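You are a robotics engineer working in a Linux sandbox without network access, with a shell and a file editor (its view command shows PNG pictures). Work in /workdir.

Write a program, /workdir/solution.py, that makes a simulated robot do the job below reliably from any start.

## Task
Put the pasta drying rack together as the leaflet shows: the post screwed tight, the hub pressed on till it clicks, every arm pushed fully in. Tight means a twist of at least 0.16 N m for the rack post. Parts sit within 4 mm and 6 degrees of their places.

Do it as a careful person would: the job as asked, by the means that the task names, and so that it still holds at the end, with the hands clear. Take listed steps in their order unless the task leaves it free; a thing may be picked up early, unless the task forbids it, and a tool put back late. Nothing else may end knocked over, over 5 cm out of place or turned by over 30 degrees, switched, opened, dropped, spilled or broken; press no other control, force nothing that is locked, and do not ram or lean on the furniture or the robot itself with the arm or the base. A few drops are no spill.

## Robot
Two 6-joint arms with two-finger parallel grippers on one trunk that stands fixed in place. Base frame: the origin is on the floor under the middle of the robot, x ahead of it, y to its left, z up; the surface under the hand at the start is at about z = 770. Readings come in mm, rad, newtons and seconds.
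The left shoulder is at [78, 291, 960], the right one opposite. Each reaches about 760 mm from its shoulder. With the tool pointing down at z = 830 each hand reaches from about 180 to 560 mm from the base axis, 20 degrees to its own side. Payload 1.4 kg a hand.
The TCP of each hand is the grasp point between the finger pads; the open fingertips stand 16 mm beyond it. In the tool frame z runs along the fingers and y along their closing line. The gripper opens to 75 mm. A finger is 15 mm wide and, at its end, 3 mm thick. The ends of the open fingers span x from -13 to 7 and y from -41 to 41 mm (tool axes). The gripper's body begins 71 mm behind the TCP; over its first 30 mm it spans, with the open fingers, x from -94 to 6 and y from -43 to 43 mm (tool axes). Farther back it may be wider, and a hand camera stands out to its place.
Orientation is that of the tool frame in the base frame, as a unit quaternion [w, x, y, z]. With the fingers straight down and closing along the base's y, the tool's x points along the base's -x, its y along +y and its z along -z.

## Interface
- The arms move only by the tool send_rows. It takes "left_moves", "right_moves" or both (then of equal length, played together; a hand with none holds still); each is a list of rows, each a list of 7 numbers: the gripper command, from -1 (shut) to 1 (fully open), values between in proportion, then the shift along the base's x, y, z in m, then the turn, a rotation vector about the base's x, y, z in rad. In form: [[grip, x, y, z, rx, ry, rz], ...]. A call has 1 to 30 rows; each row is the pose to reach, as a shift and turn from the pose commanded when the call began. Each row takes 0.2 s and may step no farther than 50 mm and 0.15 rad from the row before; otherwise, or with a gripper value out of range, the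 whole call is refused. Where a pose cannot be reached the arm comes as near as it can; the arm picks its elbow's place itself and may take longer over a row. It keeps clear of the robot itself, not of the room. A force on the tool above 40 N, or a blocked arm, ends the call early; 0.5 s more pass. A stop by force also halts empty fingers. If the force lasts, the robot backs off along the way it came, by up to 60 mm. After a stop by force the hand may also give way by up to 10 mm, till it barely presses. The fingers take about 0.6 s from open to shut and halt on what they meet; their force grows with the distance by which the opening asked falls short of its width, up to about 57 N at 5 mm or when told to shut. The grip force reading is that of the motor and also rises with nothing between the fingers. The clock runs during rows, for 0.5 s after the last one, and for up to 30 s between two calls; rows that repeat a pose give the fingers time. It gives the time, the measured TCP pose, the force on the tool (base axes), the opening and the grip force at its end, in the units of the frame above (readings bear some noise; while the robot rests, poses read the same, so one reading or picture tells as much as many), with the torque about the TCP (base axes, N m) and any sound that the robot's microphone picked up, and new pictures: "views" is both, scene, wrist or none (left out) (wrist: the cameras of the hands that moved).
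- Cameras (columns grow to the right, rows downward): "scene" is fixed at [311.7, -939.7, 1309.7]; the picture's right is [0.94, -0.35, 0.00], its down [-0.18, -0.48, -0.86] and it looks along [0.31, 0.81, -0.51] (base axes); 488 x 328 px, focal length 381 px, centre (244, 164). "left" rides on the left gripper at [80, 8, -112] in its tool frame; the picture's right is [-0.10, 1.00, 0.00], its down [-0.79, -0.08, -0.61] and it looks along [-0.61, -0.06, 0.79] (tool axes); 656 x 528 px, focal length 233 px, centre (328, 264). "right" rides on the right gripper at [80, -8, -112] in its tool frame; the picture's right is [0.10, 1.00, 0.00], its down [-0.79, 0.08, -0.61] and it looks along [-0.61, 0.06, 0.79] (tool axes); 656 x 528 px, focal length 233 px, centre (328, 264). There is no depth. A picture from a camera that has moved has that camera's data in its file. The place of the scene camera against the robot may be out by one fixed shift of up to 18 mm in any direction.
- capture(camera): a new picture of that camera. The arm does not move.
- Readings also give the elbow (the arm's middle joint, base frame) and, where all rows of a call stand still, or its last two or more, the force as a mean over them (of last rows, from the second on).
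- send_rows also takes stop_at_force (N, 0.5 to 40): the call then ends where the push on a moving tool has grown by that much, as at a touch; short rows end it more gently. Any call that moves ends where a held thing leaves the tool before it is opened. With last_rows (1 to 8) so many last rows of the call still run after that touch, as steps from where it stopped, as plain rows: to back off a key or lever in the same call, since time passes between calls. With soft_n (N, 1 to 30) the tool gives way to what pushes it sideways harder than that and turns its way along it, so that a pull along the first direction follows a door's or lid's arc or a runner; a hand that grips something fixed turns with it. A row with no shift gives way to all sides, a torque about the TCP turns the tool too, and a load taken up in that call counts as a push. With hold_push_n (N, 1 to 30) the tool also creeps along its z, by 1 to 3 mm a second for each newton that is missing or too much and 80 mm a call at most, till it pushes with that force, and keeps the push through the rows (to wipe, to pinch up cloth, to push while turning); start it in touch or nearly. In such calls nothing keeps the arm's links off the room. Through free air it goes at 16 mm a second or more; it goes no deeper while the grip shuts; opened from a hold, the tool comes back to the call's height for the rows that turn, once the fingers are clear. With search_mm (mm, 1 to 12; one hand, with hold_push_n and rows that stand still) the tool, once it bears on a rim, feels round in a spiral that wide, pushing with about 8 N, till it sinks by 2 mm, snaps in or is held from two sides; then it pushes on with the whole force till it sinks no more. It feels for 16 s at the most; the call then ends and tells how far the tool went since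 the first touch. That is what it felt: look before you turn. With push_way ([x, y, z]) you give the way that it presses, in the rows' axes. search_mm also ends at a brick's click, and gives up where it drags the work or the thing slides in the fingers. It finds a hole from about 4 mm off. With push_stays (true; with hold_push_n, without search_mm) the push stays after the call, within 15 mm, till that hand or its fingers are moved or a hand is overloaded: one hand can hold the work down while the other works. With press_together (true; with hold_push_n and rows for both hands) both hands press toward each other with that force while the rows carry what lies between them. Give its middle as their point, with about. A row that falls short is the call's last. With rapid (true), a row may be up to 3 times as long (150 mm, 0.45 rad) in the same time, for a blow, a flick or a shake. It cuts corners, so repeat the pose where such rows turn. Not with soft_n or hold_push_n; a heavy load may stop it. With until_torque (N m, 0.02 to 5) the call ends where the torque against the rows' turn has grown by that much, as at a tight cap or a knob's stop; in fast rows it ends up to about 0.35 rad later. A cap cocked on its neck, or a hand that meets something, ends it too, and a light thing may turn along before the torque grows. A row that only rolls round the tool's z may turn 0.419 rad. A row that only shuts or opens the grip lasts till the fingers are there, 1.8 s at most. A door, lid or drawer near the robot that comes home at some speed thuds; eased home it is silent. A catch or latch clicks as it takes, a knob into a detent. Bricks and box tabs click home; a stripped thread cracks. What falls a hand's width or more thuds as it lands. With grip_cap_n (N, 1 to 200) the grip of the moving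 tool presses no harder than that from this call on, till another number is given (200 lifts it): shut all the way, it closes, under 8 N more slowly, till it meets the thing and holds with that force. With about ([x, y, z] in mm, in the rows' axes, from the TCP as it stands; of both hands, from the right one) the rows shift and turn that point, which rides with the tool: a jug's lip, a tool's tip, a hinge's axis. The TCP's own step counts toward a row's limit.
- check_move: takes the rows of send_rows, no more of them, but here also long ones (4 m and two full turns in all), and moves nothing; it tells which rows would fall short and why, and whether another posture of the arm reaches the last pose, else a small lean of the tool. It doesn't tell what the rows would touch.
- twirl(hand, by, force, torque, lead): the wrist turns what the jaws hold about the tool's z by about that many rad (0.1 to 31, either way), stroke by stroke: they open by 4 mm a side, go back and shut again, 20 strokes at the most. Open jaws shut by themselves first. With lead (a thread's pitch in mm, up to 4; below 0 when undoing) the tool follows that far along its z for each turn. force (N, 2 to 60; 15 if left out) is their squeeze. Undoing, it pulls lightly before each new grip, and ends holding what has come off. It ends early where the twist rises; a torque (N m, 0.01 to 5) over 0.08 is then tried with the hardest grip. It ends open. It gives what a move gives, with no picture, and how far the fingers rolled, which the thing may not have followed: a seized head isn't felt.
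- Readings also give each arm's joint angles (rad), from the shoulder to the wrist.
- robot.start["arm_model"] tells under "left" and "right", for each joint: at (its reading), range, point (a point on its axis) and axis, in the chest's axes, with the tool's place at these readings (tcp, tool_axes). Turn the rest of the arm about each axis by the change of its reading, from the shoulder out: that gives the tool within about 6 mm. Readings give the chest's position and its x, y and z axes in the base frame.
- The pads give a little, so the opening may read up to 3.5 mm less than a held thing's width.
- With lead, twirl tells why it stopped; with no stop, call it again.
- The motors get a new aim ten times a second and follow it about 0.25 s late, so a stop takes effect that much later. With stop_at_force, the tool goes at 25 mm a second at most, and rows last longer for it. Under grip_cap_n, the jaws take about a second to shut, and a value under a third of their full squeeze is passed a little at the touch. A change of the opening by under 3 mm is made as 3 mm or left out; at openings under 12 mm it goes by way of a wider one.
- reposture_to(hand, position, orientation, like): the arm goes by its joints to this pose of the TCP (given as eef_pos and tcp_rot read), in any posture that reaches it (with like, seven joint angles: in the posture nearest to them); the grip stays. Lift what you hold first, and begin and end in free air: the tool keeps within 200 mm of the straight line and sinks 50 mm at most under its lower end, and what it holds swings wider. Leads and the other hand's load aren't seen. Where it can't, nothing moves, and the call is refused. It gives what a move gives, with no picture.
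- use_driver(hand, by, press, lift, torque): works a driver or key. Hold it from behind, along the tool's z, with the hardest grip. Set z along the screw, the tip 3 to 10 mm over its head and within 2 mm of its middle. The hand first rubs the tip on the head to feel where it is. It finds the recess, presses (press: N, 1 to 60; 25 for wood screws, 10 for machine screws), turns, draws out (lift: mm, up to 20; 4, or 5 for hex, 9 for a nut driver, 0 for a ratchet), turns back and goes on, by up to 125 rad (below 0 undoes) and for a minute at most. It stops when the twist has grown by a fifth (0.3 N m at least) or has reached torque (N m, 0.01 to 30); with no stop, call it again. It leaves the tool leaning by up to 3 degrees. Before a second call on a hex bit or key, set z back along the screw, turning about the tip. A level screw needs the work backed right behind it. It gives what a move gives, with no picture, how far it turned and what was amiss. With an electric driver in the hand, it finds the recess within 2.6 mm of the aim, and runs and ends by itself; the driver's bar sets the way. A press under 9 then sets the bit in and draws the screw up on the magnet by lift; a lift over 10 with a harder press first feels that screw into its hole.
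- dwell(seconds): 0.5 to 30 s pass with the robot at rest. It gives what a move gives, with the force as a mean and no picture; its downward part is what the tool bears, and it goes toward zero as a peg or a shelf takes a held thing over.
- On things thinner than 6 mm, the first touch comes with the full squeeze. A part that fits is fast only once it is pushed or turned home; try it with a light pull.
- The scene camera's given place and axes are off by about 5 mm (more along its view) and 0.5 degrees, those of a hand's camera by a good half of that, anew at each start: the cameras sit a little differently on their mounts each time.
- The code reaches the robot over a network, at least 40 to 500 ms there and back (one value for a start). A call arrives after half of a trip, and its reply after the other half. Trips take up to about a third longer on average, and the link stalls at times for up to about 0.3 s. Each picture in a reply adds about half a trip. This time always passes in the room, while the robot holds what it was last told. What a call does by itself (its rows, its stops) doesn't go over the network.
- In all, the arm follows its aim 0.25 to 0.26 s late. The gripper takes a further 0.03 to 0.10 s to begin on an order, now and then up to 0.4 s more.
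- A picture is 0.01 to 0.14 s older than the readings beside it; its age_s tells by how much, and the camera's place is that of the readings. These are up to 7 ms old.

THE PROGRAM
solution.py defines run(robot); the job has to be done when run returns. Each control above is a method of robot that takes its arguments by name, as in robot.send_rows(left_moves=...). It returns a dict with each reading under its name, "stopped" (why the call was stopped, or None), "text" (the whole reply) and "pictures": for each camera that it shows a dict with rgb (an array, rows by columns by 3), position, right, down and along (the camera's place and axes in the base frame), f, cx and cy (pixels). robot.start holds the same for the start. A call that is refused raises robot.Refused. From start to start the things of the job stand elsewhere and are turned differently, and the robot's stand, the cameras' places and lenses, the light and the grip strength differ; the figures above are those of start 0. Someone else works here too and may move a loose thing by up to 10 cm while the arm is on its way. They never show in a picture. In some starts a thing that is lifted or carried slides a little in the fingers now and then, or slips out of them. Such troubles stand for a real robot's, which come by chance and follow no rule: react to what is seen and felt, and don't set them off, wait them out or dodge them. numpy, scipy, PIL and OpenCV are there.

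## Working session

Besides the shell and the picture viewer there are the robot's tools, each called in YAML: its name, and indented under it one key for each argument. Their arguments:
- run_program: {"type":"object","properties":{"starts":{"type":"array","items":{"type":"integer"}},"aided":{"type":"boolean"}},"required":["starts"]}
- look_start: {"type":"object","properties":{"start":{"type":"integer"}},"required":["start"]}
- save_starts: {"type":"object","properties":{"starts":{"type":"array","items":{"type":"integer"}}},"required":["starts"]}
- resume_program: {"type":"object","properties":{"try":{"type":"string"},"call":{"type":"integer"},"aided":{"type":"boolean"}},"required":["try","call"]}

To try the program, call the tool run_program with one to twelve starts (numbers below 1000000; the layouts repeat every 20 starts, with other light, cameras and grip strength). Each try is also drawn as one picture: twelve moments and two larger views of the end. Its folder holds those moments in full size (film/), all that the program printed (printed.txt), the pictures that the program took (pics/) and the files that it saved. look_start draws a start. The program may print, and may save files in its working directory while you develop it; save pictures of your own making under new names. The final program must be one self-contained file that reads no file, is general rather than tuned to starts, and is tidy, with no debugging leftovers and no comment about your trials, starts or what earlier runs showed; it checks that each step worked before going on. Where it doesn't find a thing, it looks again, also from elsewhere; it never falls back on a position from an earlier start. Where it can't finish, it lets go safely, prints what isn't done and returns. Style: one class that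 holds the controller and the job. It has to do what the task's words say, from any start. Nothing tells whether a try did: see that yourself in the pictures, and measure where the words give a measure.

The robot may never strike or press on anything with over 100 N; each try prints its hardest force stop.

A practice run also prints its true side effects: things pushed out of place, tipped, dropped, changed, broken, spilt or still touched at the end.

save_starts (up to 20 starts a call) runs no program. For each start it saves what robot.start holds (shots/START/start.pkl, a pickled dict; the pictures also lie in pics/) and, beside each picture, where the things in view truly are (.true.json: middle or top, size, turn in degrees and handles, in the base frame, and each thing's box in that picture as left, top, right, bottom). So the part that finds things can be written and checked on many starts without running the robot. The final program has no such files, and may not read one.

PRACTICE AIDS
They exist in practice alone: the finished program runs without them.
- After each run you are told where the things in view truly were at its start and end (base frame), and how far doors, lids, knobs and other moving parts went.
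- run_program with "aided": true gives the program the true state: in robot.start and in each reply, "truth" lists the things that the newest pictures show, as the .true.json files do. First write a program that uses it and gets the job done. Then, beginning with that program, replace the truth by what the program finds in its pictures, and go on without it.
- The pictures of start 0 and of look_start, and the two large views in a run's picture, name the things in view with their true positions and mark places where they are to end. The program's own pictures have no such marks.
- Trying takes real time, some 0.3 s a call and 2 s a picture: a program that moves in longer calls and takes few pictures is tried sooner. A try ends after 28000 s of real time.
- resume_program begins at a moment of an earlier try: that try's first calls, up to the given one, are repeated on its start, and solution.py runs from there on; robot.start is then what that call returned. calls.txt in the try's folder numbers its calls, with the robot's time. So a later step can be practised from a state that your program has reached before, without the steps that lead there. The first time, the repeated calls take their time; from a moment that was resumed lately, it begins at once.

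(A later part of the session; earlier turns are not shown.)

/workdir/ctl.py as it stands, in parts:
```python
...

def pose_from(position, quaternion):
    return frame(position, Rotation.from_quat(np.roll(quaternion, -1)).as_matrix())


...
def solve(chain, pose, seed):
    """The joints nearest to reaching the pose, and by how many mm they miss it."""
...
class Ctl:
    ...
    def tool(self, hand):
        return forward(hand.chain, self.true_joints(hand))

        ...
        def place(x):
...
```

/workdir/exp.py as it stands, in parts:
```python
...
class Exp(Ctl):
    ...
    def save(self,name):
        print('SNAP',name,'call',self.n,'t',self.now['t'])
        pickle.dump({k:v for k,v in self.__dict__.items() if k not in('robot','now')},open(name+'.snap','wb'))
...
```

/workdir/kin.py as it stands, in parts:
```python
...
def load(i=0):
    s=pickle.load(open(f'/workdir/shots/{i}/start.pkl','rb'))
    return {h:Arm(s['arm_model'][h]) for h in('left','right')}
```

run_program:
  starts: [0,1,3,4,5,6,7,9,12,13]
  aided: true

```text
start 0: the program ran to its end; ended at 14 s after 8 calls; force stops 0; side effects: none; picture: runs/025_start0/film.png
truly, at the start (base frame, mm): rack arm middle [520.0, 109.0, 793.0], turned -90.0 degrees; rack arm middle [520.0, -391.0, 793.0], turned -90.0 degrees; rack arm middle [520.0, 154.0, 793.0], turned -90.0 degrees; rack arm middle [520.0, -436.0, 793.0], turned -90.0 degrees; rack arm middle [520.0, 199.0, 793.0], turned -90.0 degrees; rack arm middle [520.0, -481.0, 793.0], turned -90.0 degrees; rack arm middle [520.0, 244.0, 793.0], turned -90.0 degrees; rack arm middle [520.0, -526.0, 793.0], turned -90.0 degrees; rack post middle [553.0, -327.0, 801.0], turned -90.0 degrees; rack hub middle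 [510.0, 32.0, 806.0], turned -90.0 degrees
truly, at the end (base frame, mm): rack arm middle [520.0, 109.0, 793.0], turned -90.0 degrees; rack arm middle [520.0, -391.0, 793.0], turned -90.0 degrees; rack arm middle [520.0, 154.0, 793.0], turned -90.0 degrees; rack arm middle [520.0, -436.0, 793.0], turned -90.0 degrees; rack arm middle [520.0, 199.0, 793.0], turned -90.0 degrees; rack arm middle [520.0, -481.0, 793.0], turned -90.0 degrees; rack arm middle [520.0, 244.0, 793.0], turned -90.0 degrees; rack arm middle [520.0, -526.0, 793.0], turned -90.0 degrees; rack post middle [553.0, -327.0, 801.0], turned -90.0 degrees; rack hub middle [510.0, 32.0, 806.0], turned -90.0 degrees; green work board middle [570.0, -140.0, 783.0], turned -90.0 degrees; pasta rack foot middle [638.0, -140.0, 796.0], turned -90.0 degrees; tea towel middle [514.0, 450.0, 771.0], its own corners [[719.0, 292.0, 771.0], [721.0, 593.0, 771.0], [318.0, 602.0, 771.0], [316.0, 300.0, 771.0]], 100% lying open
real 1798117714.486526 1798117739.4226108 13.4

start 1: the program ran to its end; ended at 15 s after 8 calls; force stops 0; side effects: none; picture: runs/025_start1/film.png
truly, at the start (base frame, mm): rack arm middle [520.0, 109.0, 793.0], turned -90.0 degrees; rack arm middle [520.0, -391.0, 793.0], turned -90.0 degrees; rack arm middle [520.0, 154.0, 793.0], turned -90.0 degrees; rack arm middle [520.0, -436.0, 793.0], turned -90.0 degrees; rack arm middle [520.0, 199.0, 793.0], turned -90.0 degrees; rack arm middle [520.0, -481.0, 793.0], turned -90.0 degrees; rack arm middle [520.0, 244.0, 793.0], turned -90.0 degrees; rack arm middle [520.0, -526.0, 793.0], turned -90.0 degrees; rack post middle [553.0, -327.0, 801.0], turned -90.0 degrees; rack hub middle [510.0, 32.0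, 806.0], turned -90.0 degrees; tea towel middle [514.0, 450.0, 771.0], its own corners [[719.0, 292.0, 771.0], [721.0, 593.0, 771.0], [318.0, 602.0, 771.0], [316.0, 300.0, 771.0]], 100% lying open
truly, at the end (base frame, mm): rack arm middle [520.0, 109.0, 793.0], turned -90.0 degrees; rack arm middle [520.0, -391.0, 793.0], turned -90.0 degrees; rack arm middle [520.0, 154.0, 793.0], turned -90.0 degrees; rack arm middle [520.0, -436.0, 793.0], turned -90.0 degrees; rack arm middle [520.0, 199.0, 793.0], turned -90.0 degrees; rack arm middle [520.0, -481.0, 793.0], turned -90.0 degrees; rack arm middle [520.0, 244.0, 793.0], turned -90.0 degrees; rack arm middle [520.0, -526.0, 793.0], turned -90.0 degrees; rack post middle [553.0, -327.0, 801.0], turned -90.0 degrees; rack hub middle [510.0, 32.0, 806.0], turned -90.0 degrees; green work board middle [570.0, -140.0, 783.0], turned -90.0 degrees; pasta rack foot middle [638.0, -140.0, 796.0], turned -90.0 degrees; tea towel middle [514.0, 450.0, 771.0], its own corners [[719.0, 292.0, 771.0], [721.0, 593.0, 771.0], [318.0, 602.0, 771.0], [316.0, 300.0, 771.0]], 100% lying open
real 1798117759.5804794 1798117782.8826337 14.4

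start 3: the program ran to its end; ended at 14 s after 8 calls; force stops 0; side effects: none; picture: runs/025_start3/film.png
truly, at the start (base frame, mm): rack arm middle [520.0, 109.0, 793.0], turned -90.0 degrees; rack arm middle [520.0, -391.0, 793.0], turned -90.0 degrees; rack arm middle [520.0, 154.0, 793.0], turned -90.0 degrees; rack arm middle [520.0, -436.0, 793.0], turned -90.0 degrees; rack arm middle [520.0, 199.0, 793.0], turned -90.0 degrees; rack arm middle [520.0, -481.0, 793.0], turned -90.0 degrees; rack arm middle [520.0, 244.0, 793.0], turned -90.0 degrees; rack arm middle [520.0, -526.0, 793.0], turned -90.0 degrees; rack post middle [553.0, -327.0, 801.0], turned -90.0 degrees; rack hub middle [510.0, 32.0, 806.0], turned -90.0 degrees; tea towel middle [514.0, 450.0, 771.0], its own corners [[719.0, 292.0, 771.0], [721.0, 593.0, 771.0], [318.0, 602.0, 771.0], [316.0, 300.0, 771.0]], 100% lying open
truly, at the end (base frame, mm): rack arm middle [520.0, 109.0, 793.0], turned -90.0 degrees; rack arm middle [520.0, -391.0, 793.0], turned -90.0 degrees; rack arm middle [520.0, 154.0, 793.0], turned -90.0 degrees; rack arm middle [520.0, -436.0, 793.0], turned -90.0 degrees; rack arm middle [520.0, 199.0, 793.0], turned -90.0 degrees; rack arm middle [520.0, -481.0, 793.0], turned -90.0 degrees; rack arm middle [520.0, 244.0, 793.0], turned -90.0 degrees; rack arm middle [520.0, -526.0, 793.0], turned -90.0 degrees; rack post middle [553.0, -327.0, 801.0], turned -90.0 degrees; rack hub middle [510.0, 32.0, 806.0], turned -90.0 degrees; green work board middle [570.0, -140.0, 783.0], turned -90.0 degrees; pasta rack foot middle [638.0, -140.0, 796.0], turned -90.0 degrees; pasta rack leaflet middle [871.0, -111.0, 903.0], turned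 -93.0 degrees; tea towel middle [514.0, 450.0, 771.0], its own corners [[719.0, 292.0, 771.0], [721.0, 593.0, 771.0], [318.0, 602.0, 771.0], [316.0, 300.0, 771.0]], 100% lying open
real 1798117760.9661543 1798117785.208318 13.8

start 4: the program ran to its end; ended at 12 s after 8 calls; force stops 0; side effects: none; picture: runs/025_start4/film.png
truly, at the start (base frame, mm): rack arm middle [520.0, 109.0, 793.0], turned -90.0 degrees; rack arm middle [520.0, -391.0, 793.0], turned -90.0 degrees; rack arm middle [520.0, 154.0, 793.0], turned -90.0 degrees; rack arm middle [520.0, -436.0, 793.0], turned -90.0 degrees; rack arm middle [520.0, 199.0, 793.0], turned -90.0 degrees; rack arm middle [520.0, -481.0, 793.0], turned -90.0 degrees; rack arm middle [520.0, 244.0, 793.0], turned -90.0 degrees; rack arm middle [520.0, -526.0, 793.0], turned -90.0 degrees; rack post middle [553.0, -327.0, 801.0], turned -90.0 degrees; rack hub middle [510.0, 32.0, 806.0], turned -90.0 degrees; tea towel middle [514.0, 450.0, 771.0], its own corners [[719.0, 292.0, 771.0], [722.0, 593.0, 771.0], [319.0, 602.0, 771.0], [316.0, 300.0, 771.0]], 100% lying open
truly, at the end (base frame, mm): rack arm middle [520.0, 109.0, 793.0], turned -90.0 degrees; rack arm middle [520.0, -391.0, 793.0], turned -90.0 degrees; rack arm middle [520.0, 154.0, 793.0], turned -90.0 degrees; rack arm middle [520.0, -436.0, 793.0], turned -90.0 degrees; rack arm middle [520.0, 199.0, 793.0], turned -90.0 degrees; rack arm middle [520.0, -481.0, 793.0], turned -90.0 degrees; rack arm middle [520.0, 244.0, 793.0], turned -90.0 degrees; rack arm middle [520.0, -526.0, 793.0], turned -90.0 degrees; rack post middle [553.0, -327.0, 801.0], turned -90.0 degrees; rack hub middle [510.0, 32.0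, 806.0], turned -90.0 degrees; green work board middle [570.0, -140.0, 783.0], turned -90.0 degrees; pasta rack foot middle [638.0, -140.0, 796.0], turned -90.0 degrees; tea towel middle [514.0, 450.0, 771.0], its own corners [[719.0, 292.0, 771.0], [722.0, 593.0, 771.0], [319.0, 602.0, 771.0], [316.0, 300.0, 771.0]], 100% lying open
real 1798117760.89991 1798117782.8193815 12.2

start 5: the program ran to its end; ended at 12 s after 8 calls; force stops 0; side effects: none; picture: runs/025_start5/film.png
truly, at the start (base frame, mm): rack arm middle [520.0, 109.0, 793.0], turned -90.0 degrees; rack arm middle [520.0, -391.0, 793.0], turned -90.0 degrees; rack arm middle [520.0, 154.0, 793.0], turned -90.0 degrees; rack arm middle [520.0, -436.0, 793.0], turned -90.0 degrees; rack arm middle [520.0, 199.0, 793.0], turned -90.0 degrees; rack arm middle [520.0, -481.0, 793.0], turned -90.0 degrees; rack arm middle [520.0, 244.0, 793.0], turned -90.0 degrees; rack arm middle [520.0, -526.0, 793.0], turned -90.0 degrees; rack post middle [553.0, -327.0, 801.0], turned -90.0 degrees; rack hub middle [510.0, 32.0, 806.0], turned -90.0 degrees; tea towel middle [514.0, 450.0, 771.0], its own corners [[719.0, 292.0, 771.0], [721.0, 593.0, 771.0], [318.0, 602.0, 771.0], [316.0, 300.0, 771.0]], 100% lying open
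truly, at the end (base frame, mm): rack arm middle [520.0, 109.0, 793.0], turned -90.0 degrees; rack arm middle [520.0, -391.0, 793.0], turned -90.0 degrees; rack arm middle [520.0, 154.0, 793.0], turned -90.0 degrees; rack arm middle [520.0, -436.0, 793.0], turned -90.0 degrees; rack arm middle [520.0, 199.0, 793.0], turned -90.0 degrees; rack arm middle [520.0, -481.0, 793.0], turned -90.0 degrees; rack arm middle [520.0, 244.0, 793.0], turned -90.0 degrees; rack arm middle [520.0, -526.0, 793.0], turned -90.0 degrees; rack post middle [553.0, -327.0, 801.0], turned -90.0 degrees; rack hub middle [510.0, 32.0, 806.0], turned -90.0 degrees; green work board middle [570.0, -140.0, 783.0], turned -90.0 degrees; pasta rack foot middle [638.0, -140.0, 796.0], turned -90.0 degrees; tea towel middle [514.0, 450.0, 771.0], its own corners [[719.0, 292.0, 771.0], [721.0, 593.0, 771.0], [318.0, 602.0, 771.0], [316.0, 300.0, 771.0]], 100% lying open
real 1798117714.5070403 1798117736.8386204 11.9

start 6: the program ran to its end; ended at 16 s after 8 calls; force stops 0; side effects: none; picture: runs/025_start6/film.png
truly, at the start (base frame, mm): rack arm middle [520.0, 109.0, 793.0], turned -90.0 degrees; rack arm middle [520.0, -391.0, 793.0], turned -90.0 degrees; rack arm middle [520.0, 154.0, 793.0], turned -90.0 degrees; rack arm middle [520.0, -436.0, 793.0], turned -90.0 degrees; rack arm middle [520.0, 199.0, 793.0], turned -90.0 degrees; rack arm middle [520.0, -481.0, 793.0], turned -90.0 degrees; rack arm middle [520.0, 244.0, 793.0], turned -90.0 degrees; rack arm middle [520.0, -526.0, 793.0], turned -90.0 degrees; rack post middle [553.0, -327.0, 801.0], turned -90.0 degrees; rack hub middle [510.0, 32.0, 806.0], turned -90.0 degrees; tea towel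 middle [514.0, 450.0, 771.0], its own corners [[719.0, 292.0, 771.0], [721.0, 593.0, 771.0], [318.0, 602.0, 771.0], [316.0, 300.0, 771.0]], 100% lying open
truly, at the end (base frame, mm): rack arm middle [520.0, 109.0, 793.0], turned -90.0 degrees; rack arm middle [520.0, -391.0, 793.0], turned -90.0 degrees; rack arm middle [520.0, 154.0, 793.0], turned -90.0 degrees; rack arm middle [520.0, -436.0, 793.0], turned -90.0 degrees; rack arm middle [520.0, 199.0, 793.0], turned -90.0 degrees; rack arm middle [520.0, -481.0, 793.0], turned -90.0 degrees; rack arm middle [520.0, 244.0, 793.0], turned -90.0 degrees; rack arm middle [520.0, -526.0, 793.0], turned -90.0 degrees; rack post middle [553.0, -327.0, 801.0], turned -90.0 degrees; rack hub middle [510.0, 32.0, 806.0], turned -90.0 degrees; green work board middle [570.0, -140.0, 783.0], turned -90.0 degrees; pasta rack foot middle [638.0, -140.0, 796.0], turned -90.0 degrees; tea towel middle [514.0, 450.0, 771.0], its own corners [[719.0, 292.0, 771.0], [721.0, 593.0, 771.0], [318.0, 602.0, 771.0], [316.0, 300.0, 771.0]], 100% lying open; pasta rack leaflet middle [878.0, -106.0, 903.0], turned -93.0 degrees
real 1798117714.420933 1798117740.1681285 15.1

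start 7: the program ran to its end; ended at 13 s after 8 calls; force stops 0; side effects: none; picture: runs/025_start7/film.png
truly, at the start (base frame, mm): rack arm middle [520.0, 109.0, 793.0], turned -90.0 degrees; rack arm middle [520.0, -391.0, 793.0], turned -90.0 degrees; rack arm middle [520.0, 154.0, 793.0], turned -90.0 degrees; rack arm middle [520.0, -436.0, 793.0], turned -90.0 degrees; rack arm middle [520.0, 199.0, 793.0], turned -90.0 degrees; rack arm middle [520.0, -481.0, 793.0], turned -90.0 degrees; rack arm middle [520.0, 244.0, 793.0], turned -90.0 degrees; rack arm middle [520.0, -526.0, 793.0], turned -90.0 degrees; rack post middle [553.0, -327.0, 801.0], turned -90.0 degrees; rack hub middle [510.0, 32.0, 806.0], turned -90.0 degrees; tea towel middle [514.0, 450.0, 771.0], its own corners [[719.0, 292.0, 771.0], [721.0, 593.0, 771.0], [318.0, 602.0, 771.0], [316.0, 300.0, 771.0]], 100% lying open
truly, at the end (base frame, mm): rack arm middle [520.0, 109.0, 793.0], turned -90.0 degrees; rack arm middle [520.0, -391.0, 793.0], turned -90.0 degrees; rack arm middle [520.0, 154.0, 793.0], turned -90.0 degrees; rack arm middle [520.0, -436.0, 793.0], turned -90.0 degrees; rack arm middle [520.0, 199.0, 793.0], turned -90.0 degrees; rack arm middle [520.0, -481.0, 793.0], turned -90.0 degrees; rack arm middle [520.0, 244.0, 793.0], turned -90.0 degrees; rack arm middle [520.0, -526.0, 793.0], turned -90.0 degrees; rack post middle [553.0, -327.0, 801.0], turned -90.0 degrees; rack hub middle [510.0, 32.0, 806.0], turned -90.0 degrees; green work board middle [570.0, -140.0, 783.0], turned -90.0 degrees; pasta rack foot middle [638.0, -140.0, 796.0], turned -90.0 degrees; tea towel middle [514.0, 450.0, 771.0], its own corners [[719.0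, 292.0, 771.0], [721.0, 593.0, 771.0], [318.0, 602.0, 771.0], [316.0, 300.0, 771.0]], 100% lying open; pasta rack leaflet middle [866.0, -121.0, 903.0], turned -85.0 degrees
real 1798117802.415561 1798117821.0318885 12.6

start 9: the program ran to its end; ended at 13 s after 8 calls; force stops 0; side effects: none; picture: runs/025_start9/film.png
truly, at the start (base frame, mm): rack arm middle [520.0, 109.0, 793.0], turned -90.0 degrees; rack arm middle [520.0, -391.0, 793.0], turned -90.0 degrees; rack arm middle [520.0, 154.0, 793.0], turned -90.0 degrees; rack arm middle [520.0, -436.0, 793.0], turned -90.0 degrees; rack arm middle [520.0, 199.0, 793.0], turned -90.0 degrees; rack arm middle [520.0, -481.0, 793.0], turned -90.0 degrees; rack arm middle [520.0, 244.0, 793.0], turned -90.0 degrees; rack arm middle [520.0, -526.0, 793.0], turned -90.0 degrees; rack post middle [553.0, -327.0, 801.0], turned -90.0 degrees; rack hub middle [510.0, 32.0, 806.0], turned -90.0 degrees; tea towel middle [514.0, 450.0, 771.0], its own corners [[719.0, 292.0, 771.0], [721.0, 593.0, 771.0], [318.0, 602.0, 771.0], [316.0, 300.0, 771.0]], 100% lying open
truly, at the end (base frame, mm): rack arm middle [520.0, 109.0, 793.0], turned -90.0 degrees; rack arm middle [520.0, -391.0, 793.0], turned -90.0 degrees; rack arm middle [520.0, 154.0, 793.0], turned -90.0 degrees; rack arm middle [520.0, -436.0, 793.0], turned -90.0 degrees; rack arm middle [520.0, 199.0, 793.0], turned -90.0 degrees; rack arm middle [520.0, -481.0, 793.0], turned -90.0 degrees; rack arm middle [520.0, 244.0, 793.0], turned -90.0 degrees; rack arm middle [520.0, -526.0, 793.0], turned -90.0 degrees; rack post middle [553.0, -327.0, 801.0], turned -90.0 degrees; rack hub middle [510.0, 32.0, 806.0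], turned -90.0 degrees; green work board middle [570.0, -140.0, 783.0], turned -90.0 degrees; pasta rack foot middle [638.0, -140.0, 796.0], turned -90.0 degrees; tea towel middle [514.0, 450.0, 771.0], its own corners [[719.0, 292.0, 771.0], [721.0, 593.0, 771.0], [318.0, 602.0, 771.0], [316.0, 300.0, 771.0]], 100% lying open
real 1798117714.4618087 1798117738.4057941 12.4

start 12: the program ran to its end; ended at 15 s after 8 calls; force stops 0; side effects: none; picture: runs/025_start12/film.png
truly, at the start (base frame, mm): rack arm middle [520.0, 109.0, 793.0], turned -90.0 degrees; rack arm middle [520.0, -391.0, 793.0], turned -90.0 degrees; rack arm middle [520.0, 154.0, 793.0], turned -90.0 degrees; rack arm middle [520.0, -436.0, 793.0], turned -90.0 degrees; rack arm middle [520.0, 199.0, 793.0], turned -90.0 degrees; rack arm middle [520.0, -481.0, 793.0], turned -90.0 degrees; rack arm middle [520.0, 244.0, 793.0], turned -90.0 degrees; rack arm middle [520.0, -526.0, 793.0], turned -90.0 degrees; rack post middle [553.0, -327.0, 801.0], turned -90.0 degrees; rack hub middle [510.0, 32.0, 806.0], turned -90.0 degrees; tea towel middle [514.0, 450.0, 771.0], its own corners [[719.0, 292.0, 771.0], [722.0, 593.0, 771.0], [319.0, 602.0, 771.0], [316.0, 300.0, 771.0]], 100% lying open
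truly, at the end (base frame, mm): rack arm middle [520.0, 109.0, 793.0], turned -90.0 degrees; rack arm middle [520.0, -391.0, 793.0], turned -90.0 degrees; rack arm middle [520.0, 154.0, 793.0], turned -90.0 degrees; rack arm middle [520.0, -436.0, 793.0], turned -90.0 degrees; rack arm middle [520.0, 199.0, 793.0], turned -90.0 degrees; rack arm middle [520.0, -481.0, 793.0], turned -90.0 degrees; rack arm middle [520.0, 244.0, 793.0], turned -90.0 degrees; rack arm middle [520.0, -526.0, 793.0], turned -90.0 degrees; rack post middle [553.0, -327.0, 801.0], turned -90.0 degrees; rack hub middle [510.0, 32.0, 806.0], turned -90.0 degrees; green work board middle [570.0, -140.0, 783.0], turned -90.0 degrees; pasta rack foot middle [638.0, -140.0, 796.0], turned -90.0 degrees; tea towel middle [514.0, 450.0, 771.0], its own corners [[719.0, 292.0, 771.0], [722.0, 593.0, 771.0], [319.0, 602.0, 771.0], [316.0, 300.0, 771.0]], 100% lying open; pasta rack leaflet middle [884.0, -110.0, 903.0], turned -94.0 degrees
real 1798117803.192398 1798117824.518082 14.4

start 13: the program ran to its end; ended at 12 s after 8 calls; force stops 0; side effects: none; picture: runs/025_start13/film.png
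truly, at the start (base frame, mm): rack arm middle [520.0, 109.0, 793.0], turned -90.0 degrees; rack arm middle [520.0, -391.0, 793.0], turned -90.0 degrees; rack arm middle [520.0, 154.0, 793.0], turned -90.0 degrees; rack arm middle [520.0, -436.0, 793.0], turned -90.0 degrees; rack arm middle [520.0, 199.0, 793.0], turned -90.0 degrees; rack arm middle [520.0, -481.0, 793.0], turned -90.0 degrees; rack arm middle [520.0, 244.0, 793.0], turned -90.0 degrees; rack arm middle [520.0, -526.0, 793.0], turned -90.0 degrees; rack post middle [553.0, -327.0, 801.0], turned -90.0 degrees; rack hub middle [510.0, 32.0, 806.0], turned -90.0 degrees; tea towel middle [514.0, 450.0, 771.0], its own corners [[719.0, 292.0, 771.0], [722.0, 593.0, 771.0], [319.0, 602.0, 771.0], [316.0, 300.0, 771.0]], 100% lying open
truly, at the end (base frame, mm): rack arm middle [520.0, 109.0, 793.0], turned -90.0 degrees; rack arm middle [520.0, -391.0, 793.0], turned -90.0 degrees; rack arm middle [520.0, 154.0, 793.0], turned -90.0 degrees; rack arm middle [520.0, -436.0, 793.0], turned -90.0 degrees; rack arm middle [520.0, 199.0, 793.0], turned -90.0 degrees; rack arm middle [520.0, -481.0, 793.0], turned -90.0 degrees; rack arm middle [520.0, 244.0, 793.0], turned -90.0 degrees; rack arm middle [520.0, -526.0, 793.0], turned -90.0 degrees; rack post middle [553.0, -327.0, 801.0], turned -90.0 degrees; rack hub middle [510.0, 32.0, 806.0], turned -90.0 degrees; green work board middle [570.0, -140.0, 783.0], turned -90.0 degrees; pasta rack foot middle [638.0, -140.0, 796.0], turned -90.0 degrees; tea towel middle [514.0, 450.0, 771.0], its own corners [[719.0, 292.0, 771.0], [722.0, 593.0, 771.0], [319.0, 602.0, 771.0], [316.0, 300.0, 771.0]], 100% lying open; pasta rack leaflet middle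 [889.0, -112.0, 903.0], turned -86.0 degrees
real 1798117757.7634542 1798117778.7872434 11.8
```

```bash
cd /workdir && python3 - <<'EOF'
import pickle
from PIL import Image
o=Image.new('RGB',(233*6,188*6))
for r,k in enumerate((0,1,4,5,9,13)):
    rec=pickle.load(open(f'runs/025_start{k}/survey.pkl','rb'))
    for i in range(3):
        for j,c in enumerate(('left','right')):
            o.paste(Image.fromarray(rec[i+1]['pictures'][c]['rgb']).resize((233,188),Image.LANCZOS).rotate(180),((2*i+j)*233,r*188))
o.save('tmp/a.png')
EOF
```

```text
(no output)
```

View /workdir/tmp/a.png

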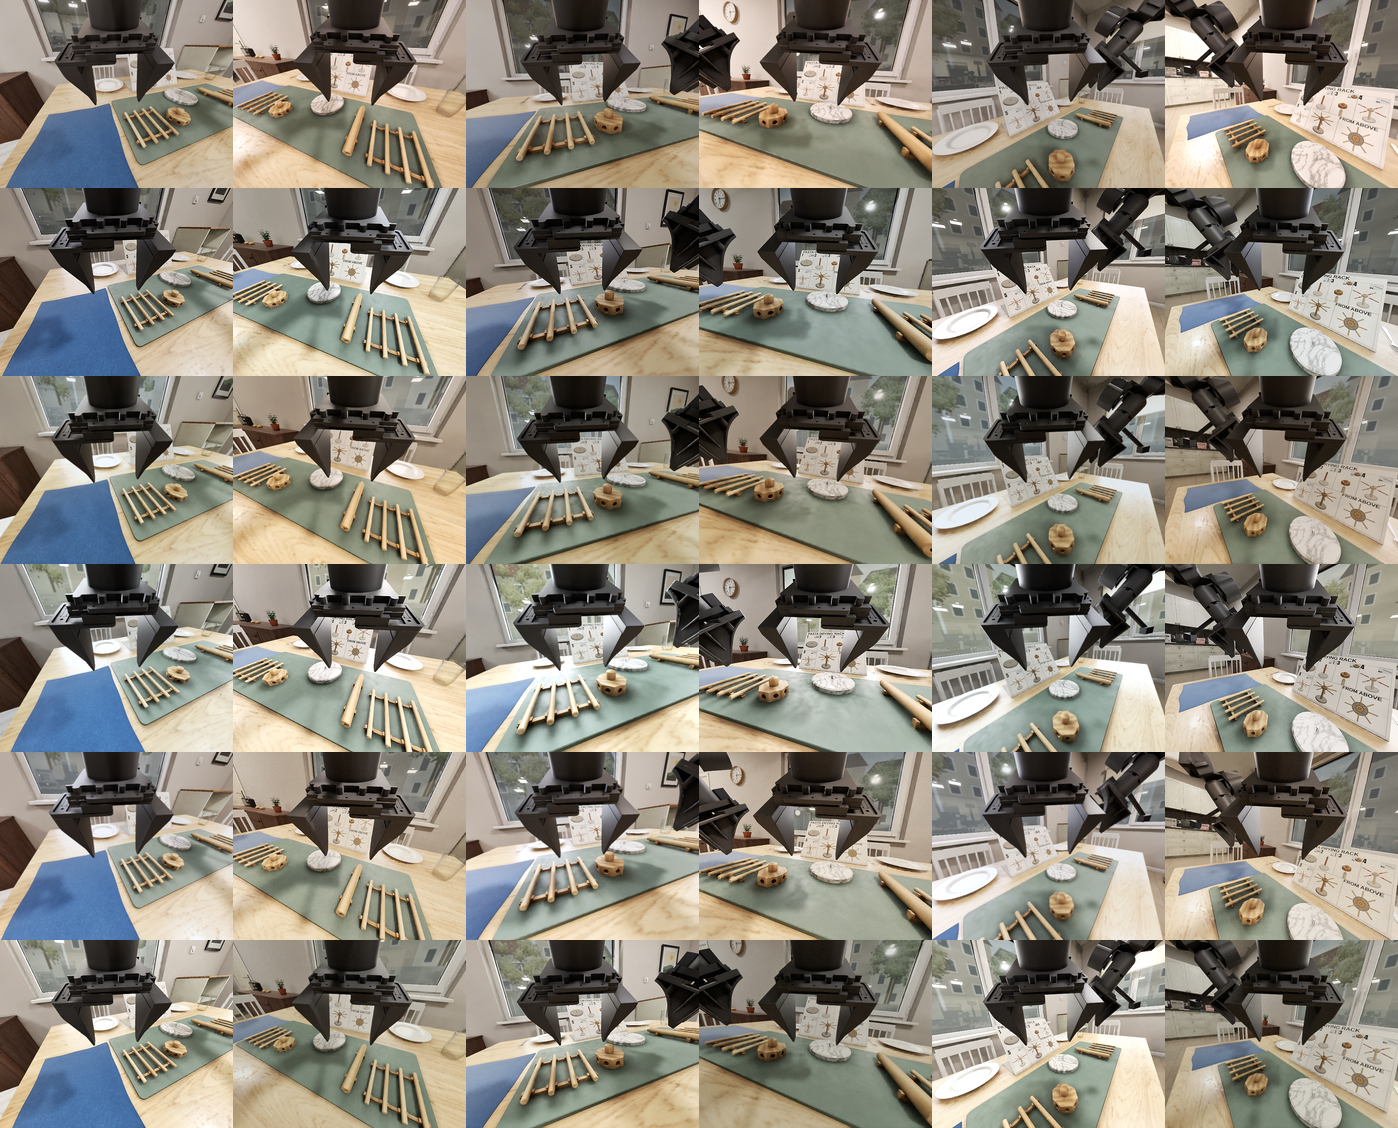

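```bash
mkdir -p /workdir/src && cd /workdir && cat > src/a_geo.py <<'EOF'
"""Puts the pasta drying rack together: the post, the hub, then the arms as two crosses.

Lengths are in mm and angles in rad. A pose is a 4 x 4 matrix, a step is a shift followed by a rotation vector.
"""
from types import SimpleNamespace as Record

import cv2
import numpy as np
from scipy.optimize import least_squares
from scipy.spatial import ConvexHull
from scipy.spatial.transform import Rotation

X, Y, Z = np.eye(3)
ZERO = np.zeros(3)
DEG = np.pi / 180


# ---------------------------------------------------------------- geometry

def length(vector):
    return float(np.linalg.norm(vector))


def unit(vectors):
    return vectors / np.linalg.norm(vectors, axis=-1, keepdims=True)


def turn(vector):
    return cv2.Rodrigues(np.asarray(vector, float))[0]


def turn_of(matrix):
    return Rotation.from_matrix(matrix).as_rotvec()


def frame(place=ZERO, axes=np.eye(3)):
    pose = np.eye(4)
    pose[:3, :3], pose[:3, 3] = axes, place
    return pose


def inverse(pose):
    return frame(-pose[:3, :3].T @ pose[:3, 3], pose[:3, :3].T)


def carry(pose, points):
    return np.asarray(points, float) @ pose[:3, :3].T + pose[:3, 3]


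def shifted(pose, shift):
    return frame(pose[:3, 3] + shift, pose[:3, :3])


def nudged(pose, step):
    """The pose shifted by step[:3] and turned by step[3:] about its own origin, in the outer axes."""
    return frame(pose[:3, 3] + step[:3], turn(step[3:]) @ pose[:3, :3])


def step_between(start, end):
    return np.r_[end[:3, 3] - start[:3, 3], turn_of(end[:3, :3] @ start[:3, :3].T)]


def doubt(x=0.0, y=0.0, z=0.0, about_x=0.0, about_y=0.0, about_z=0.0):
    """How far a pose may be out along and about its own axes, given in mm and degrees."""
    return np.array([x, y, z, about_x * DEG, about_y * DEG, about_z * DEG])


def heading(angle):
    return np.array([np.cos(angle), np.sin(angle), 0.0])


def bearing(vector):
    return np.arctan2(vector[1], vector[0])


def level_distance(a, b):
    return length(a[:2] - b[:2])


def wrap(angle, period=2 * np.pi):
    return (angle + period / 2) % period - period / 2


def rod_frame(place, yaw):
    """A frame with its z level along the yaw and its x downward."""
    return frame(place, np.column_stack([-Z, np.cross(Z, heading(yaw)), heading(yaw)]))


def tool_frame(place, yaw, pitch):
    """The tool heading along the yaw and pitched below the level, with its camera underneath."""
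    return frame(place, turn(Z * yaw) @ turn(Y * (pitch + np.pi / 2)))


def yaw_of(tool):
    return bearing(np.cross(tool[:3, 1], Z))


def pose_from(position, quaternion):
    return frame(position, Rotation.from_quat(np.roll(quaternion, -1)).as_matrix())


def axes_from(*axes):
    return Rotation.from_matrix(np.column_stack(axes)).as_matrix()


EOF
cat > src/b_shapes.py <<'EOF'
# ---------------------------------------------------------------- shapes

def ring(radius, height, count=16, phase=0.0):
    angle = phase + 2 * np.pi * np.arange(count) / count
    return np.column_stack([radius * np.cos(angle), radius * np.sin(angle), np.full(count, float(height))])


def box(x, y, z):
    return np.array([[a, b, c] for a in x for b in y for c in z], float)


def solid(points):
    """The points' convex hull: its faces as rows (normal, offset), and a ball around it."""
    middle = points.mean(axis=0)
    return Record(faces=np.unique(ConvexHull(points).equations.round(6), axis=0), middle=middle,
                  radius=np.linalg.norm(points - middle, axis=1).max() + 2)


def line_edge(start, end, spacing=3.0):
    """Rows (point, step to the next point) along a straight edge."""
    count = max(2, int(length(end - start) / spacing))
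    share = (np.arange(count)[:, None] + 0.5) / count
    return np.hstack([start + share * (end - start), np.tile((end - start) / count, (count, 1))])


def round_edge(radius, height, pose=np.eye(4), spacing=3.0):
    count = max(16, int(2 * np.pi * radius / spacing))
    points = ring(radius, height, count)
    return np.hstack([carry(pose, points), np.cross(Z * 2 * np.pi / count, points) @ pose[:3, :3].T])


def turned_shape(*pieces):
    """A shape turned about its z axis. Each convex piece is a list of (radius, z) from its bottom up."""
    rims = []
    for piece in pieces:
        slopes = np.vstack([[1, 0], np.diff(piece, axis=0), [-1, 0]])
        rims += [Record(radius=radius, z=z, slopes=slopes[k:k + 2], edge=round_edge(radius, z, spacing=min(3.0, radius / 3)))
                 for k, (radius, z) in enumerate(piece)]
    return Record(rims=rims, edges=[], solids=[solid(np.vstack([ring(r, z, 32) for r, z in piece])) for piece in pieces])


def hub_shape(knob, flat, bottom, top, hole):
    shape = turned_shape(knob)
    low, high = (ring(flat / np.cos(np.pi / 8), z, 8, np.pi / 8) for z in (bottom, top))
    shape.solids.append(solid(np.vstack([low, high])))
    for k in range(8):
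        shape.edges += [line_edge(low[k - 1], low[k]), line_edge(high[k - 1], high[k]), line_edge(low[k], high[k]),
                        round_edge(hole, flat, rod_frame(Z * (bottom + top) / 2, k * np.pi / 4), 2.0)]
    return shape


def finger_outline(*lines):
    return Record(rims=[], solids=[], edges=[line_edge(np.multiply(a, [1, side, 1]), np.multiply(b, [1, side, 1]), 1.5)
                                             for line in lines for a, b in zip(line, line[1:]) for side in (-1, 1)])


def gripper_pieces(gap):
    """Corner points of the convex pieces of a hand, in the tool frame."""
    tip = [[7, 0, 16], [-9, 0, 14], [7, 2, 16], [-9, 2, 14]]
    knee = [[8, 0, -16], [-28, 0, -16], [8, 6, -16], [-28, 4, -16]]
    root = [[10, 0, -55], [-56, 0, -55], [10, 20, -55], [-56, 10, -55], [8, 0, -72], [8, 23, -72], [-94, 0, -72], [-94, 23, -72]]
    fingers = [(np.array(points, float) + Y * gap / 2) * [1, side, 1] for points in (tip + knee, knee + root) for side in (-1, 1)]
    barrel = np.vstack([ring(33, z, 12) for z in (-90, -200)]) - X * 44
    return fingers + [box((-94, 8), (-45, 45), (-60, -100)), barrel]


def gripper_shape(gap):
    return Record(solids=[solid(points) for points in gripper_pieces(gap)])


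def edges_seen_from(shape, eye):
    """The shape's fixed edges, and its outline as seen from the eye."""
    edges = list(shape.edges)
    away = np.hypot(eye[0], eye[1])
    for rim in shape.rims:
        outward = rim.edge[:, :2] @ eye[:2] / rim.radius - rim.radius
        below, above = (outward * dz - (eye[2] - rim.z) * dr > 0 for dr, dz in rim.slopes)
        edges.append(rim.edge[below != above])
        widening, rise = rim.slopes[1]
        if widening == 0 and away > rim.radius * 1.05:
            for side in (-1, 1):
                start = rim.radius * heading(bearing(eye) + side * np.arccos(rim.radius / away)) + Z * rim.z
                edges.append(line_edge(start, start + Z * rise, min(3.0, rise / 12)))
    return np.vstack(edges)


# The parts. Each has its z along its axis; an arm's origin is its middle, the others' is their underside.
ARM_HALF, ARM_RADIUS, ARM_DEPTH = 77.5, 6.0, 20.7
POST_RADIUS, POST_SHOULDER, POST_TOP = 14.0, 199.8, 214.0
FOOT_RADIUS, FOOT_HEIGHT, STUD_TOP = 85.0, 19.0, 34.0
HUB_FLAT, HOLE_HEIGHT, KNOB_RADIUS = 40.0, 13.65, 13.2
SHAPES = {
    "arm": turned_shape([(4.3, -ARM_HALF), (ARM_RADIUS, -75.7), (ARM_RADIUS, 75.7), (4.3, ARM_HALF)]),
    "post": turned_shape([(13, 0), (POST_RADIUS, 1), (POST_RADIUS, 198.5), (12.8, POST_SHOULDER)], [(8, 198), (8, 213), (7, POST_TOP)]),
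    "foot": turned_shape([(84, 1), (FOOT_RADIUS, 2.2), (FOOT_RADIUS, 15.4), (81.7, FOOT_HEIGHT)], [(3.3, 17), (3.3, 33), (2.3, STUD_TOP)]),
    "hub": hub_shape([(KNOB_RADIUS, 24), (KNOB_RADIUS, 50), (11, 53.7)], 40.1, 0.6, 26.7, 6.6),
}
OPEN_FINGERS = finger_outline([[6.8, 38.9, 14.5], [8.1, 43.5, -16.0], [9.9, 57.6, -54.4]],
                              [[5.0, 37.5, 14.4], [-7.9, 37.4, 13.0], [-40.0, 37.7, -33.8]])


EOF
cat > src/c_vis.py <<'EOF'
# ---------------------------------------------------------------- pictures

def make_view(picture):
    rgb = picture["rgb"].astype(np.float32)
    return Record(tones=cv2.GaussianBlur(rgb, (0, 0), 0.6) / 128, size=np.array(rgb.shape[1::-1]), f=picture["f"],
                  centre=np.array([picture["cx"], picture["cy"]]) - 0.5,
                  pose=frame(picture["position"], axes_from(picture["right"], picture["down"], picture["along"])))


def project(points, f, centre):
    """Pixels of points given in a camera's frame."""
    return centre + f * points[..., :2] / np.maximum(points[..., 2:], 1.0)


def in_picture(view, points):
    pixels = project(points, view.f, view.centre)
    return (points[..., 2] > 15) & np.all((pixels > 3) & (pixels < view.size - 4), axis=-1)


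def sample(image, pixels):
    return cv2.remap(image, pixels.astype(np.float32), None, cv2.INTER_CUBIC, borderMode=cv2.BORDER_REPLICATE)


def hidden(points, shape, pose, grown):
    """Which points the shape hides, all in the camera's frame; it is grown by so many mm for each point."""
    back = inverse(pose)
    eye, rays = back[:3, 3], points @ back[:3, :3].T
    found = np.zeros(len(points), bool)
    for piece in shape.solids:
        share = np.clip(rays @ (piece.middle - eye) / np.sum(rays ** 2, axis=1), 0, 1)
        near = np.flatnonzero(np.linalg.norm(eye + share[:, None] * rays - piece.middle, axis=1) < piece.radius)
        rate = rays[near] @ piece.faces[:, :3].T
        cut = (grown[near, None] - piece.faces[:, :3] @ eye - piece.faces[:, 3]) / np.where(np.abs(rate) < 1e-9, 1e-9, rate)
        found[near] |= np.where(rate < 0, cut, 0).max(axis=1, initial=0) < np.where(rate >= 0, cut, 1).min(axis=1, initial=1)
    return found


def find_edges(view, pixels, normals, width):
    """The offset along each normal to the clearest edge nearby, and how strong that edge is."""
    offsets = np.arange(-width - 1.5, width + 1.6, 0.5)
    along = normals[:, ::-1] * [1, -1]
    spots = pixels[:, None] + offsets[:, None] * normals[:, None]
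    profile = sum(sample(view.tones, spots + k * along[:, None]) for k in (-1.2, 0, 1.2)) / 3
    slope = profile[:, 2:] - profile[:, :-2]
    grey = slope.mean(axis=2)
    strength = np.sqrt(grey ** 2 + 9 * np.sum((slope - grey[..., None]) ** 2, axis=2))
    before, middle, after = strength[:, :-2], strength[:, 1:-1], strength[:, 2:]
    offsets = offsets[2:-2]
    score = np.where((middle >= before) & (middle > after), middle * np.exp(-(offsets / width) ** 2), 0.0)
    best, rows = score.argmax(axis=1), np.arange(len(pixels))
    before, middle, after = before[rows, best], middle[rows, best], after[rows, best]
    fine = 0.25 * (after - before) / np.maximum(2 * middle - before - after, 1e-6)
    return offsets[best] + np.clip(fine, -0.5, 0.5), np.where(score[rows, best] > 0, middle, 0.0)


def mark_edges(view, shapes, poses, count, width):
    """Pairs the visible edge points of the first count shapes with the nearest edges in the picture."""
    edges = [edges_seen_from(shape, inverse(pose)[:3, 3]) for shape, pose in zip(shapes[:count], poses)]
    body = np.repeat(np.arange(count), [len(part) for part in edges])
    edges = np.vstack(edges)
    points, steps = np.einsum("nij,nkj->kni", poses[body, :3, :3], edges.reshape(-1, 2, 3))
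    points = points + poses[body, :3, 3]
    pixels = project(points, view.f, view.centre)
    along = project(points + steps, view.f, view.centre) - pixels
    spacing = np.linalg.norm(along, axis=1)
    keep = np.flatnonzero(in_picture(view, points) & (spacing > 0.3))
    for index, (shape, pose) in enumerate(zip(shapes, poses)):
        keep = keep[~hidden(points[keep], shape, pose, np.where(body[keep] == index, -0.25, 1.0))]
    normals = along[keep, ::-1] * [-1, 1] / spacing[keep, None]
    offset, strength = find_edges(view, pixels[keep], normals, width) if len(keep) else (np.zeros(0), np.zeros(0))
    return (body[keep], edges[keep, :3], pixels[keep] + offset[:, None] * normals, normals,
            np.clip((strength - 0.02) / 0.08, 0, 1), np.minimum(spacing[keep] / 3, 1))


def fit(views, shapes, count, place, spread, widths, start=None):
    """Fits a scene to the edges in its pictures, searching ever narrower bands of the given widths in pixels.

    place(x) gives the poses of all shapes in each camera's frame, and x is expected to be zero within the spread.
    The first count shapes are measured; the others only hide them. For each measured shape the result tells how
    many of its edge points were in view (shown) and how many of them lie on an edge of the picture (matched).
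    """
    x = np.zeros(len(spread)) if start is None else start
    for width in widths:
        marks = [mark_edges(view, own, poses, count, width) for view, own, poses in zip(views, shapes, place(x))]
        shot = np.repeat(np.arange(len(views)), [len(mark[0]) for mark in marks])
        body, points, found, normals, clear, worth = (np.concatenate(column) for column in zip(*marks))
        f, centre = np.array([[view.f] for view in views])[shot], np.array([view.centre for view in views])[shot]

        def misses(guess):
            poses = place(guess)[shot, body]
            seen = np.einsum("nij,nj->ni", poses[:, :3, :3], points) + poses[:, :3, 3]
            return np.sum((project(seen, f, centre) - found) * normals, axis=1)

        miss = misses(x)
        slopes = np.column_stack([(misses(x + 1e-3 * step) - miss) / 1e-3 for step in np.diag(spread)])
        move = np.zeros(len(x))
        for scale in np.geomspace(width, max(0.4, width / 5), 6):
            weight = worth * clear / (1 + ((miss + slopes @ move) / scale) ** 2) ** 2 / (2.5 * scale) ** 2
            move = -np.linalg.solve(slopes.T @ (slopes * weight[:, None]) + np.eye(len(x)), slopes.T @ (weight * miss) + x / spread)
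        x = x + move * spread
    agree = (np.abs(miss + slopes @ move) < 1.0) & (clear > 0.3)
    tally = np.zeros((2, len(views), count))
    np.add.at(tally[0], (shot, body), worth)
    np.add.at(tally[1], (shot, body), worth * agree)
    return Record(x=x, shown=tally[0], matched=tally[1])


EOF
cat > tmp/maps.py <<'EOF'
import pickle,sys
src=''.join(open(f'/workdir/src/{n}.py').read() for n in ('a_geo','b_shapes','c_vis')); exec(src)
from PIL import Image
G=np.stack(np.meshgrid(np.arange(300,800,3.),np.arange(-650,400,3.),[793.],indexing='ij'),-1)[:,:,0]
rows=[]
for k,i,c in ((0,1,'right'),(5,1,'left'),(5,2,'left'),(9,1,'right'),(13,3,'right'),(1,3,'left'),(4,1,'right')):
    rec=pickle.load(open(f'/workdir/runs/025_start{k}/survey.pkl','rb')); v=make_view(rec[i]['pictures'][c])
    P=carry(inverse(v.pose),G); t=np.maximum(sample(v.tones,project(P,v.f,v.centre)),0)*in_picture(v,P)[...,None]
    l=np.log(t+0.1); red=l[...,0]-l[...,1]; yel=l[...,0]-l[...,2]
    g=lambda a:np.repeat(np.clip(a,0,1)[...,None],3,2)*255
    rows.append(np.hstack([t*128,g((red+0.15)/0.4),g((yel+0.1)/0.7),g(t[...,2]/2)]))
Image.fromarray(np.clip(np.vstack(rows),0,255).astype(np.uint8)).save('/workdir/tmp/a.png')
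EOF
python3 tmp/maps.py
```

```text
(no output)
```

View /workdir/tmp/a.png

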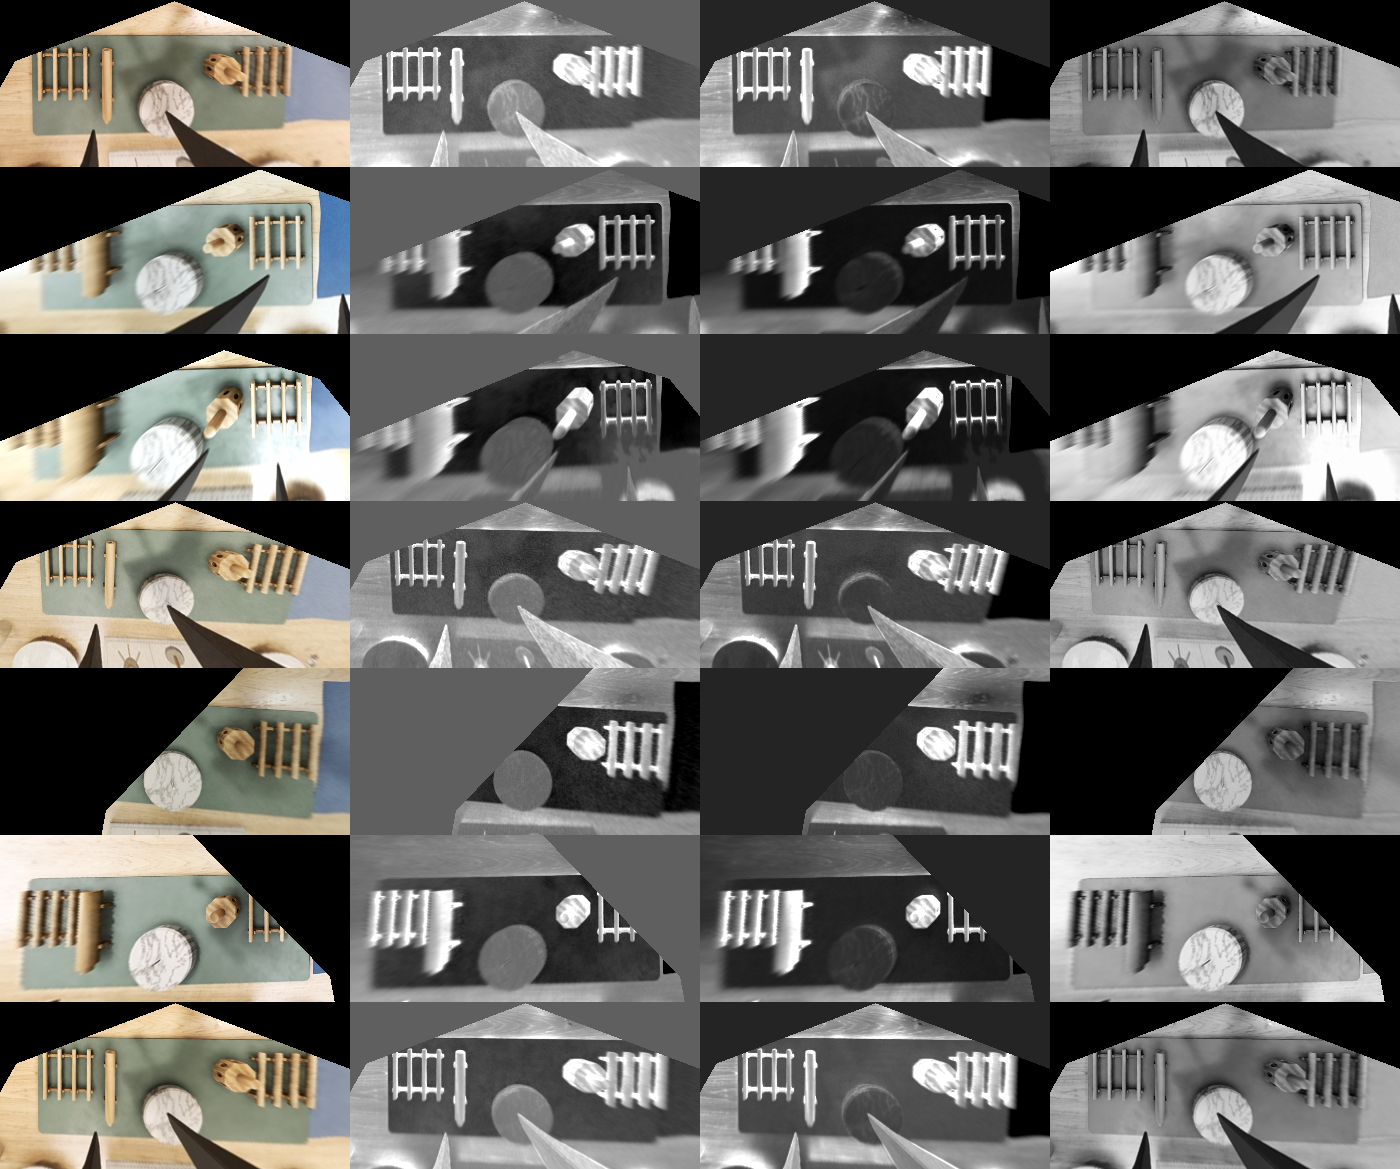

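```bash
cd /workdir && cat > tmp/cls.py <<'EOF'
import pickle,sys,glob
src=''.join(open(f'/workdir/src/{n}.py').read() for n in ('a_geo','b_shapes','c_vis')); exec(src)
np.set_printoptions(precision=2,suppress=True,linewidth=200)
for f in sorted(glob.glob('/workdir/runs/025_start*/survey.pkl')):
    rec=pickle.load(open(f,'rb'))
    for i,c in ((3,'left'),(3,'right')):
        v=make_view(rec[i]['pictures'][c]); out={}
        for n,p,r in (('board',(500,-110,779),15),('foot',(638,-140,798),30),('hub',(510,32,806),12),('table',(360,-130,770) if c=='left' else (770,100,770),8)):
            g=np.array(p)+np.random.uniform(-r,r,(20,10,3))*[1,1,0]
            P=carry(inverse(v.pose),g); l=np.log(np.maximum(sample(v.tones,project(P,v.f,v.centre)),0)+0.1)[in_picture(v,P)]
            out[n]=np.array([np.median(l[:,0]-l[:,1]),np.median(l[:,0]-l[:,2]),np.median(l[:,2])]) if len(l) else np.full(3,np.nan)
        print(f[-14:-11],c[0],'board',out['board'],*[f'{n} {out[n]-out["board"]}' for n in ('foot','hub','table')])
EOF
python3 tmp/cls.py
```

```text
rt0 l board [-0.06  0.04 -0.03] foot [0.1  0.02 0.39] hub [ 0.29  0.56 -0.24] table [0.14 0.17 0.34]
rt0 r board [-0.03  0.1   0.14] foot [0.1  0.01 0.41] hub [ 0.41  0.75 -0.58] table [0.18 0.28 0.17]
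rt1 l board [-0.08 -0.    0.29] foot [0.1  0.04 0.31] hub [ 0.31  0.59 -0.55] table [0.14 0.18 0.22]
rt1 r board [-0.11 -0.04  0.22] foot [0.11 0.04 0.37] hub [ 0.35  0.65 -0.57] table [0.21 0.31 0.02]
t12 l board [-0.07  0.01  0.29] foot [0.1  0.05 0.32] hub [ 0.36  0.67 -0.62] table [0.1  0.13 0.3 ]
t12 r board [-0.11 -0.05  0.21] foot [0.11 0.04 0.4 ] hub [ 0.3   0.54 -0.28] table [0.16 0.23 0.16]
t13 l board [-0.09  0.01  0.27] foot [0.1  0.04 0.36] hub [ 0.36  0.66 -0.63] table [0.14 0.17 0.27]
t13 r board [-0.09  0.03  0.01] foot [0.11 0.04 0.43] hub [ 0.29  0.55 -0.25] table [0.16 0.22 0.23]
rt3 l board [-0.01  0.13  0.2 ] foot [0.1  0.05 0.21] hub [ 0.01  0.01 -0.05] table [0.1  0.13 0.29]
rt3 r board [-0.06  0.06  0.02] foot [0.09 0.   0.38] hub [ 0.37  0.69 -0.63] table [0.18 0.28 0.04]
rt4 l board [-0.09  0.02  0.08] foot [0.09 0.01 0.35] hub [ 0.36  0.68 -0.6 ] table [0.13 0.15 0.31]
rt4 r board [-0.04  0.1   0.03] foot [ 0.09 -0.01  0.4 ] hub [ 0.32  0.6  -0.43] table [0.12 0.08 0.37]
rt5 l board [-0.12 -0.06  0.28] foot [0.11 0.05 0.33] hub [ 0.39  0.74 -0.83] table [0.15 0.19 0.27]
rt5 r board [-0.08 -0.01  0.3 ] foot [0.09 0.04 0.32] hub [ 0.03  0.11 -0.75] table [ 0.17  0.26 -0.02]
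rt6 l board [-0.06  0.05  0.31] foot [0.09 0.02 0.29] hub [ 0.27  0.56 -0.45] table [0.1  0.11 0.27]
rt6 r board [-0.08  0.05  0.22] foot [0.11 0.02 0.35] hub [ 0.29  0.53 -0.34] table [0.13 0.15 0.09]
rt7 l board [-0.12 -0.06  0.3 ] foot [0.1  0.04 0.33] hub [ 0.3   0.57 -0.37] table [0.14 0.16 0.29]
rt7 r board [-0.04  0.09  0.03] foot [0.11 0.03 0.41] hub [ 0.24  0.44 -0.09] table [ 0.01  0.01 -0.06]
rt9 l board [-0.05  0.    0.34] foot [0.06 0.01 0.27] hub [ 0.21  0.46 -0.32] table [0.1  0.13 0.19]
rt9 r board [-0.04  0.07  0.22] foot [0.08 0.01 0.3 ] hub [ 0.02  0.04 -0.79] table [ 0.39  0.71 -1.05]
```

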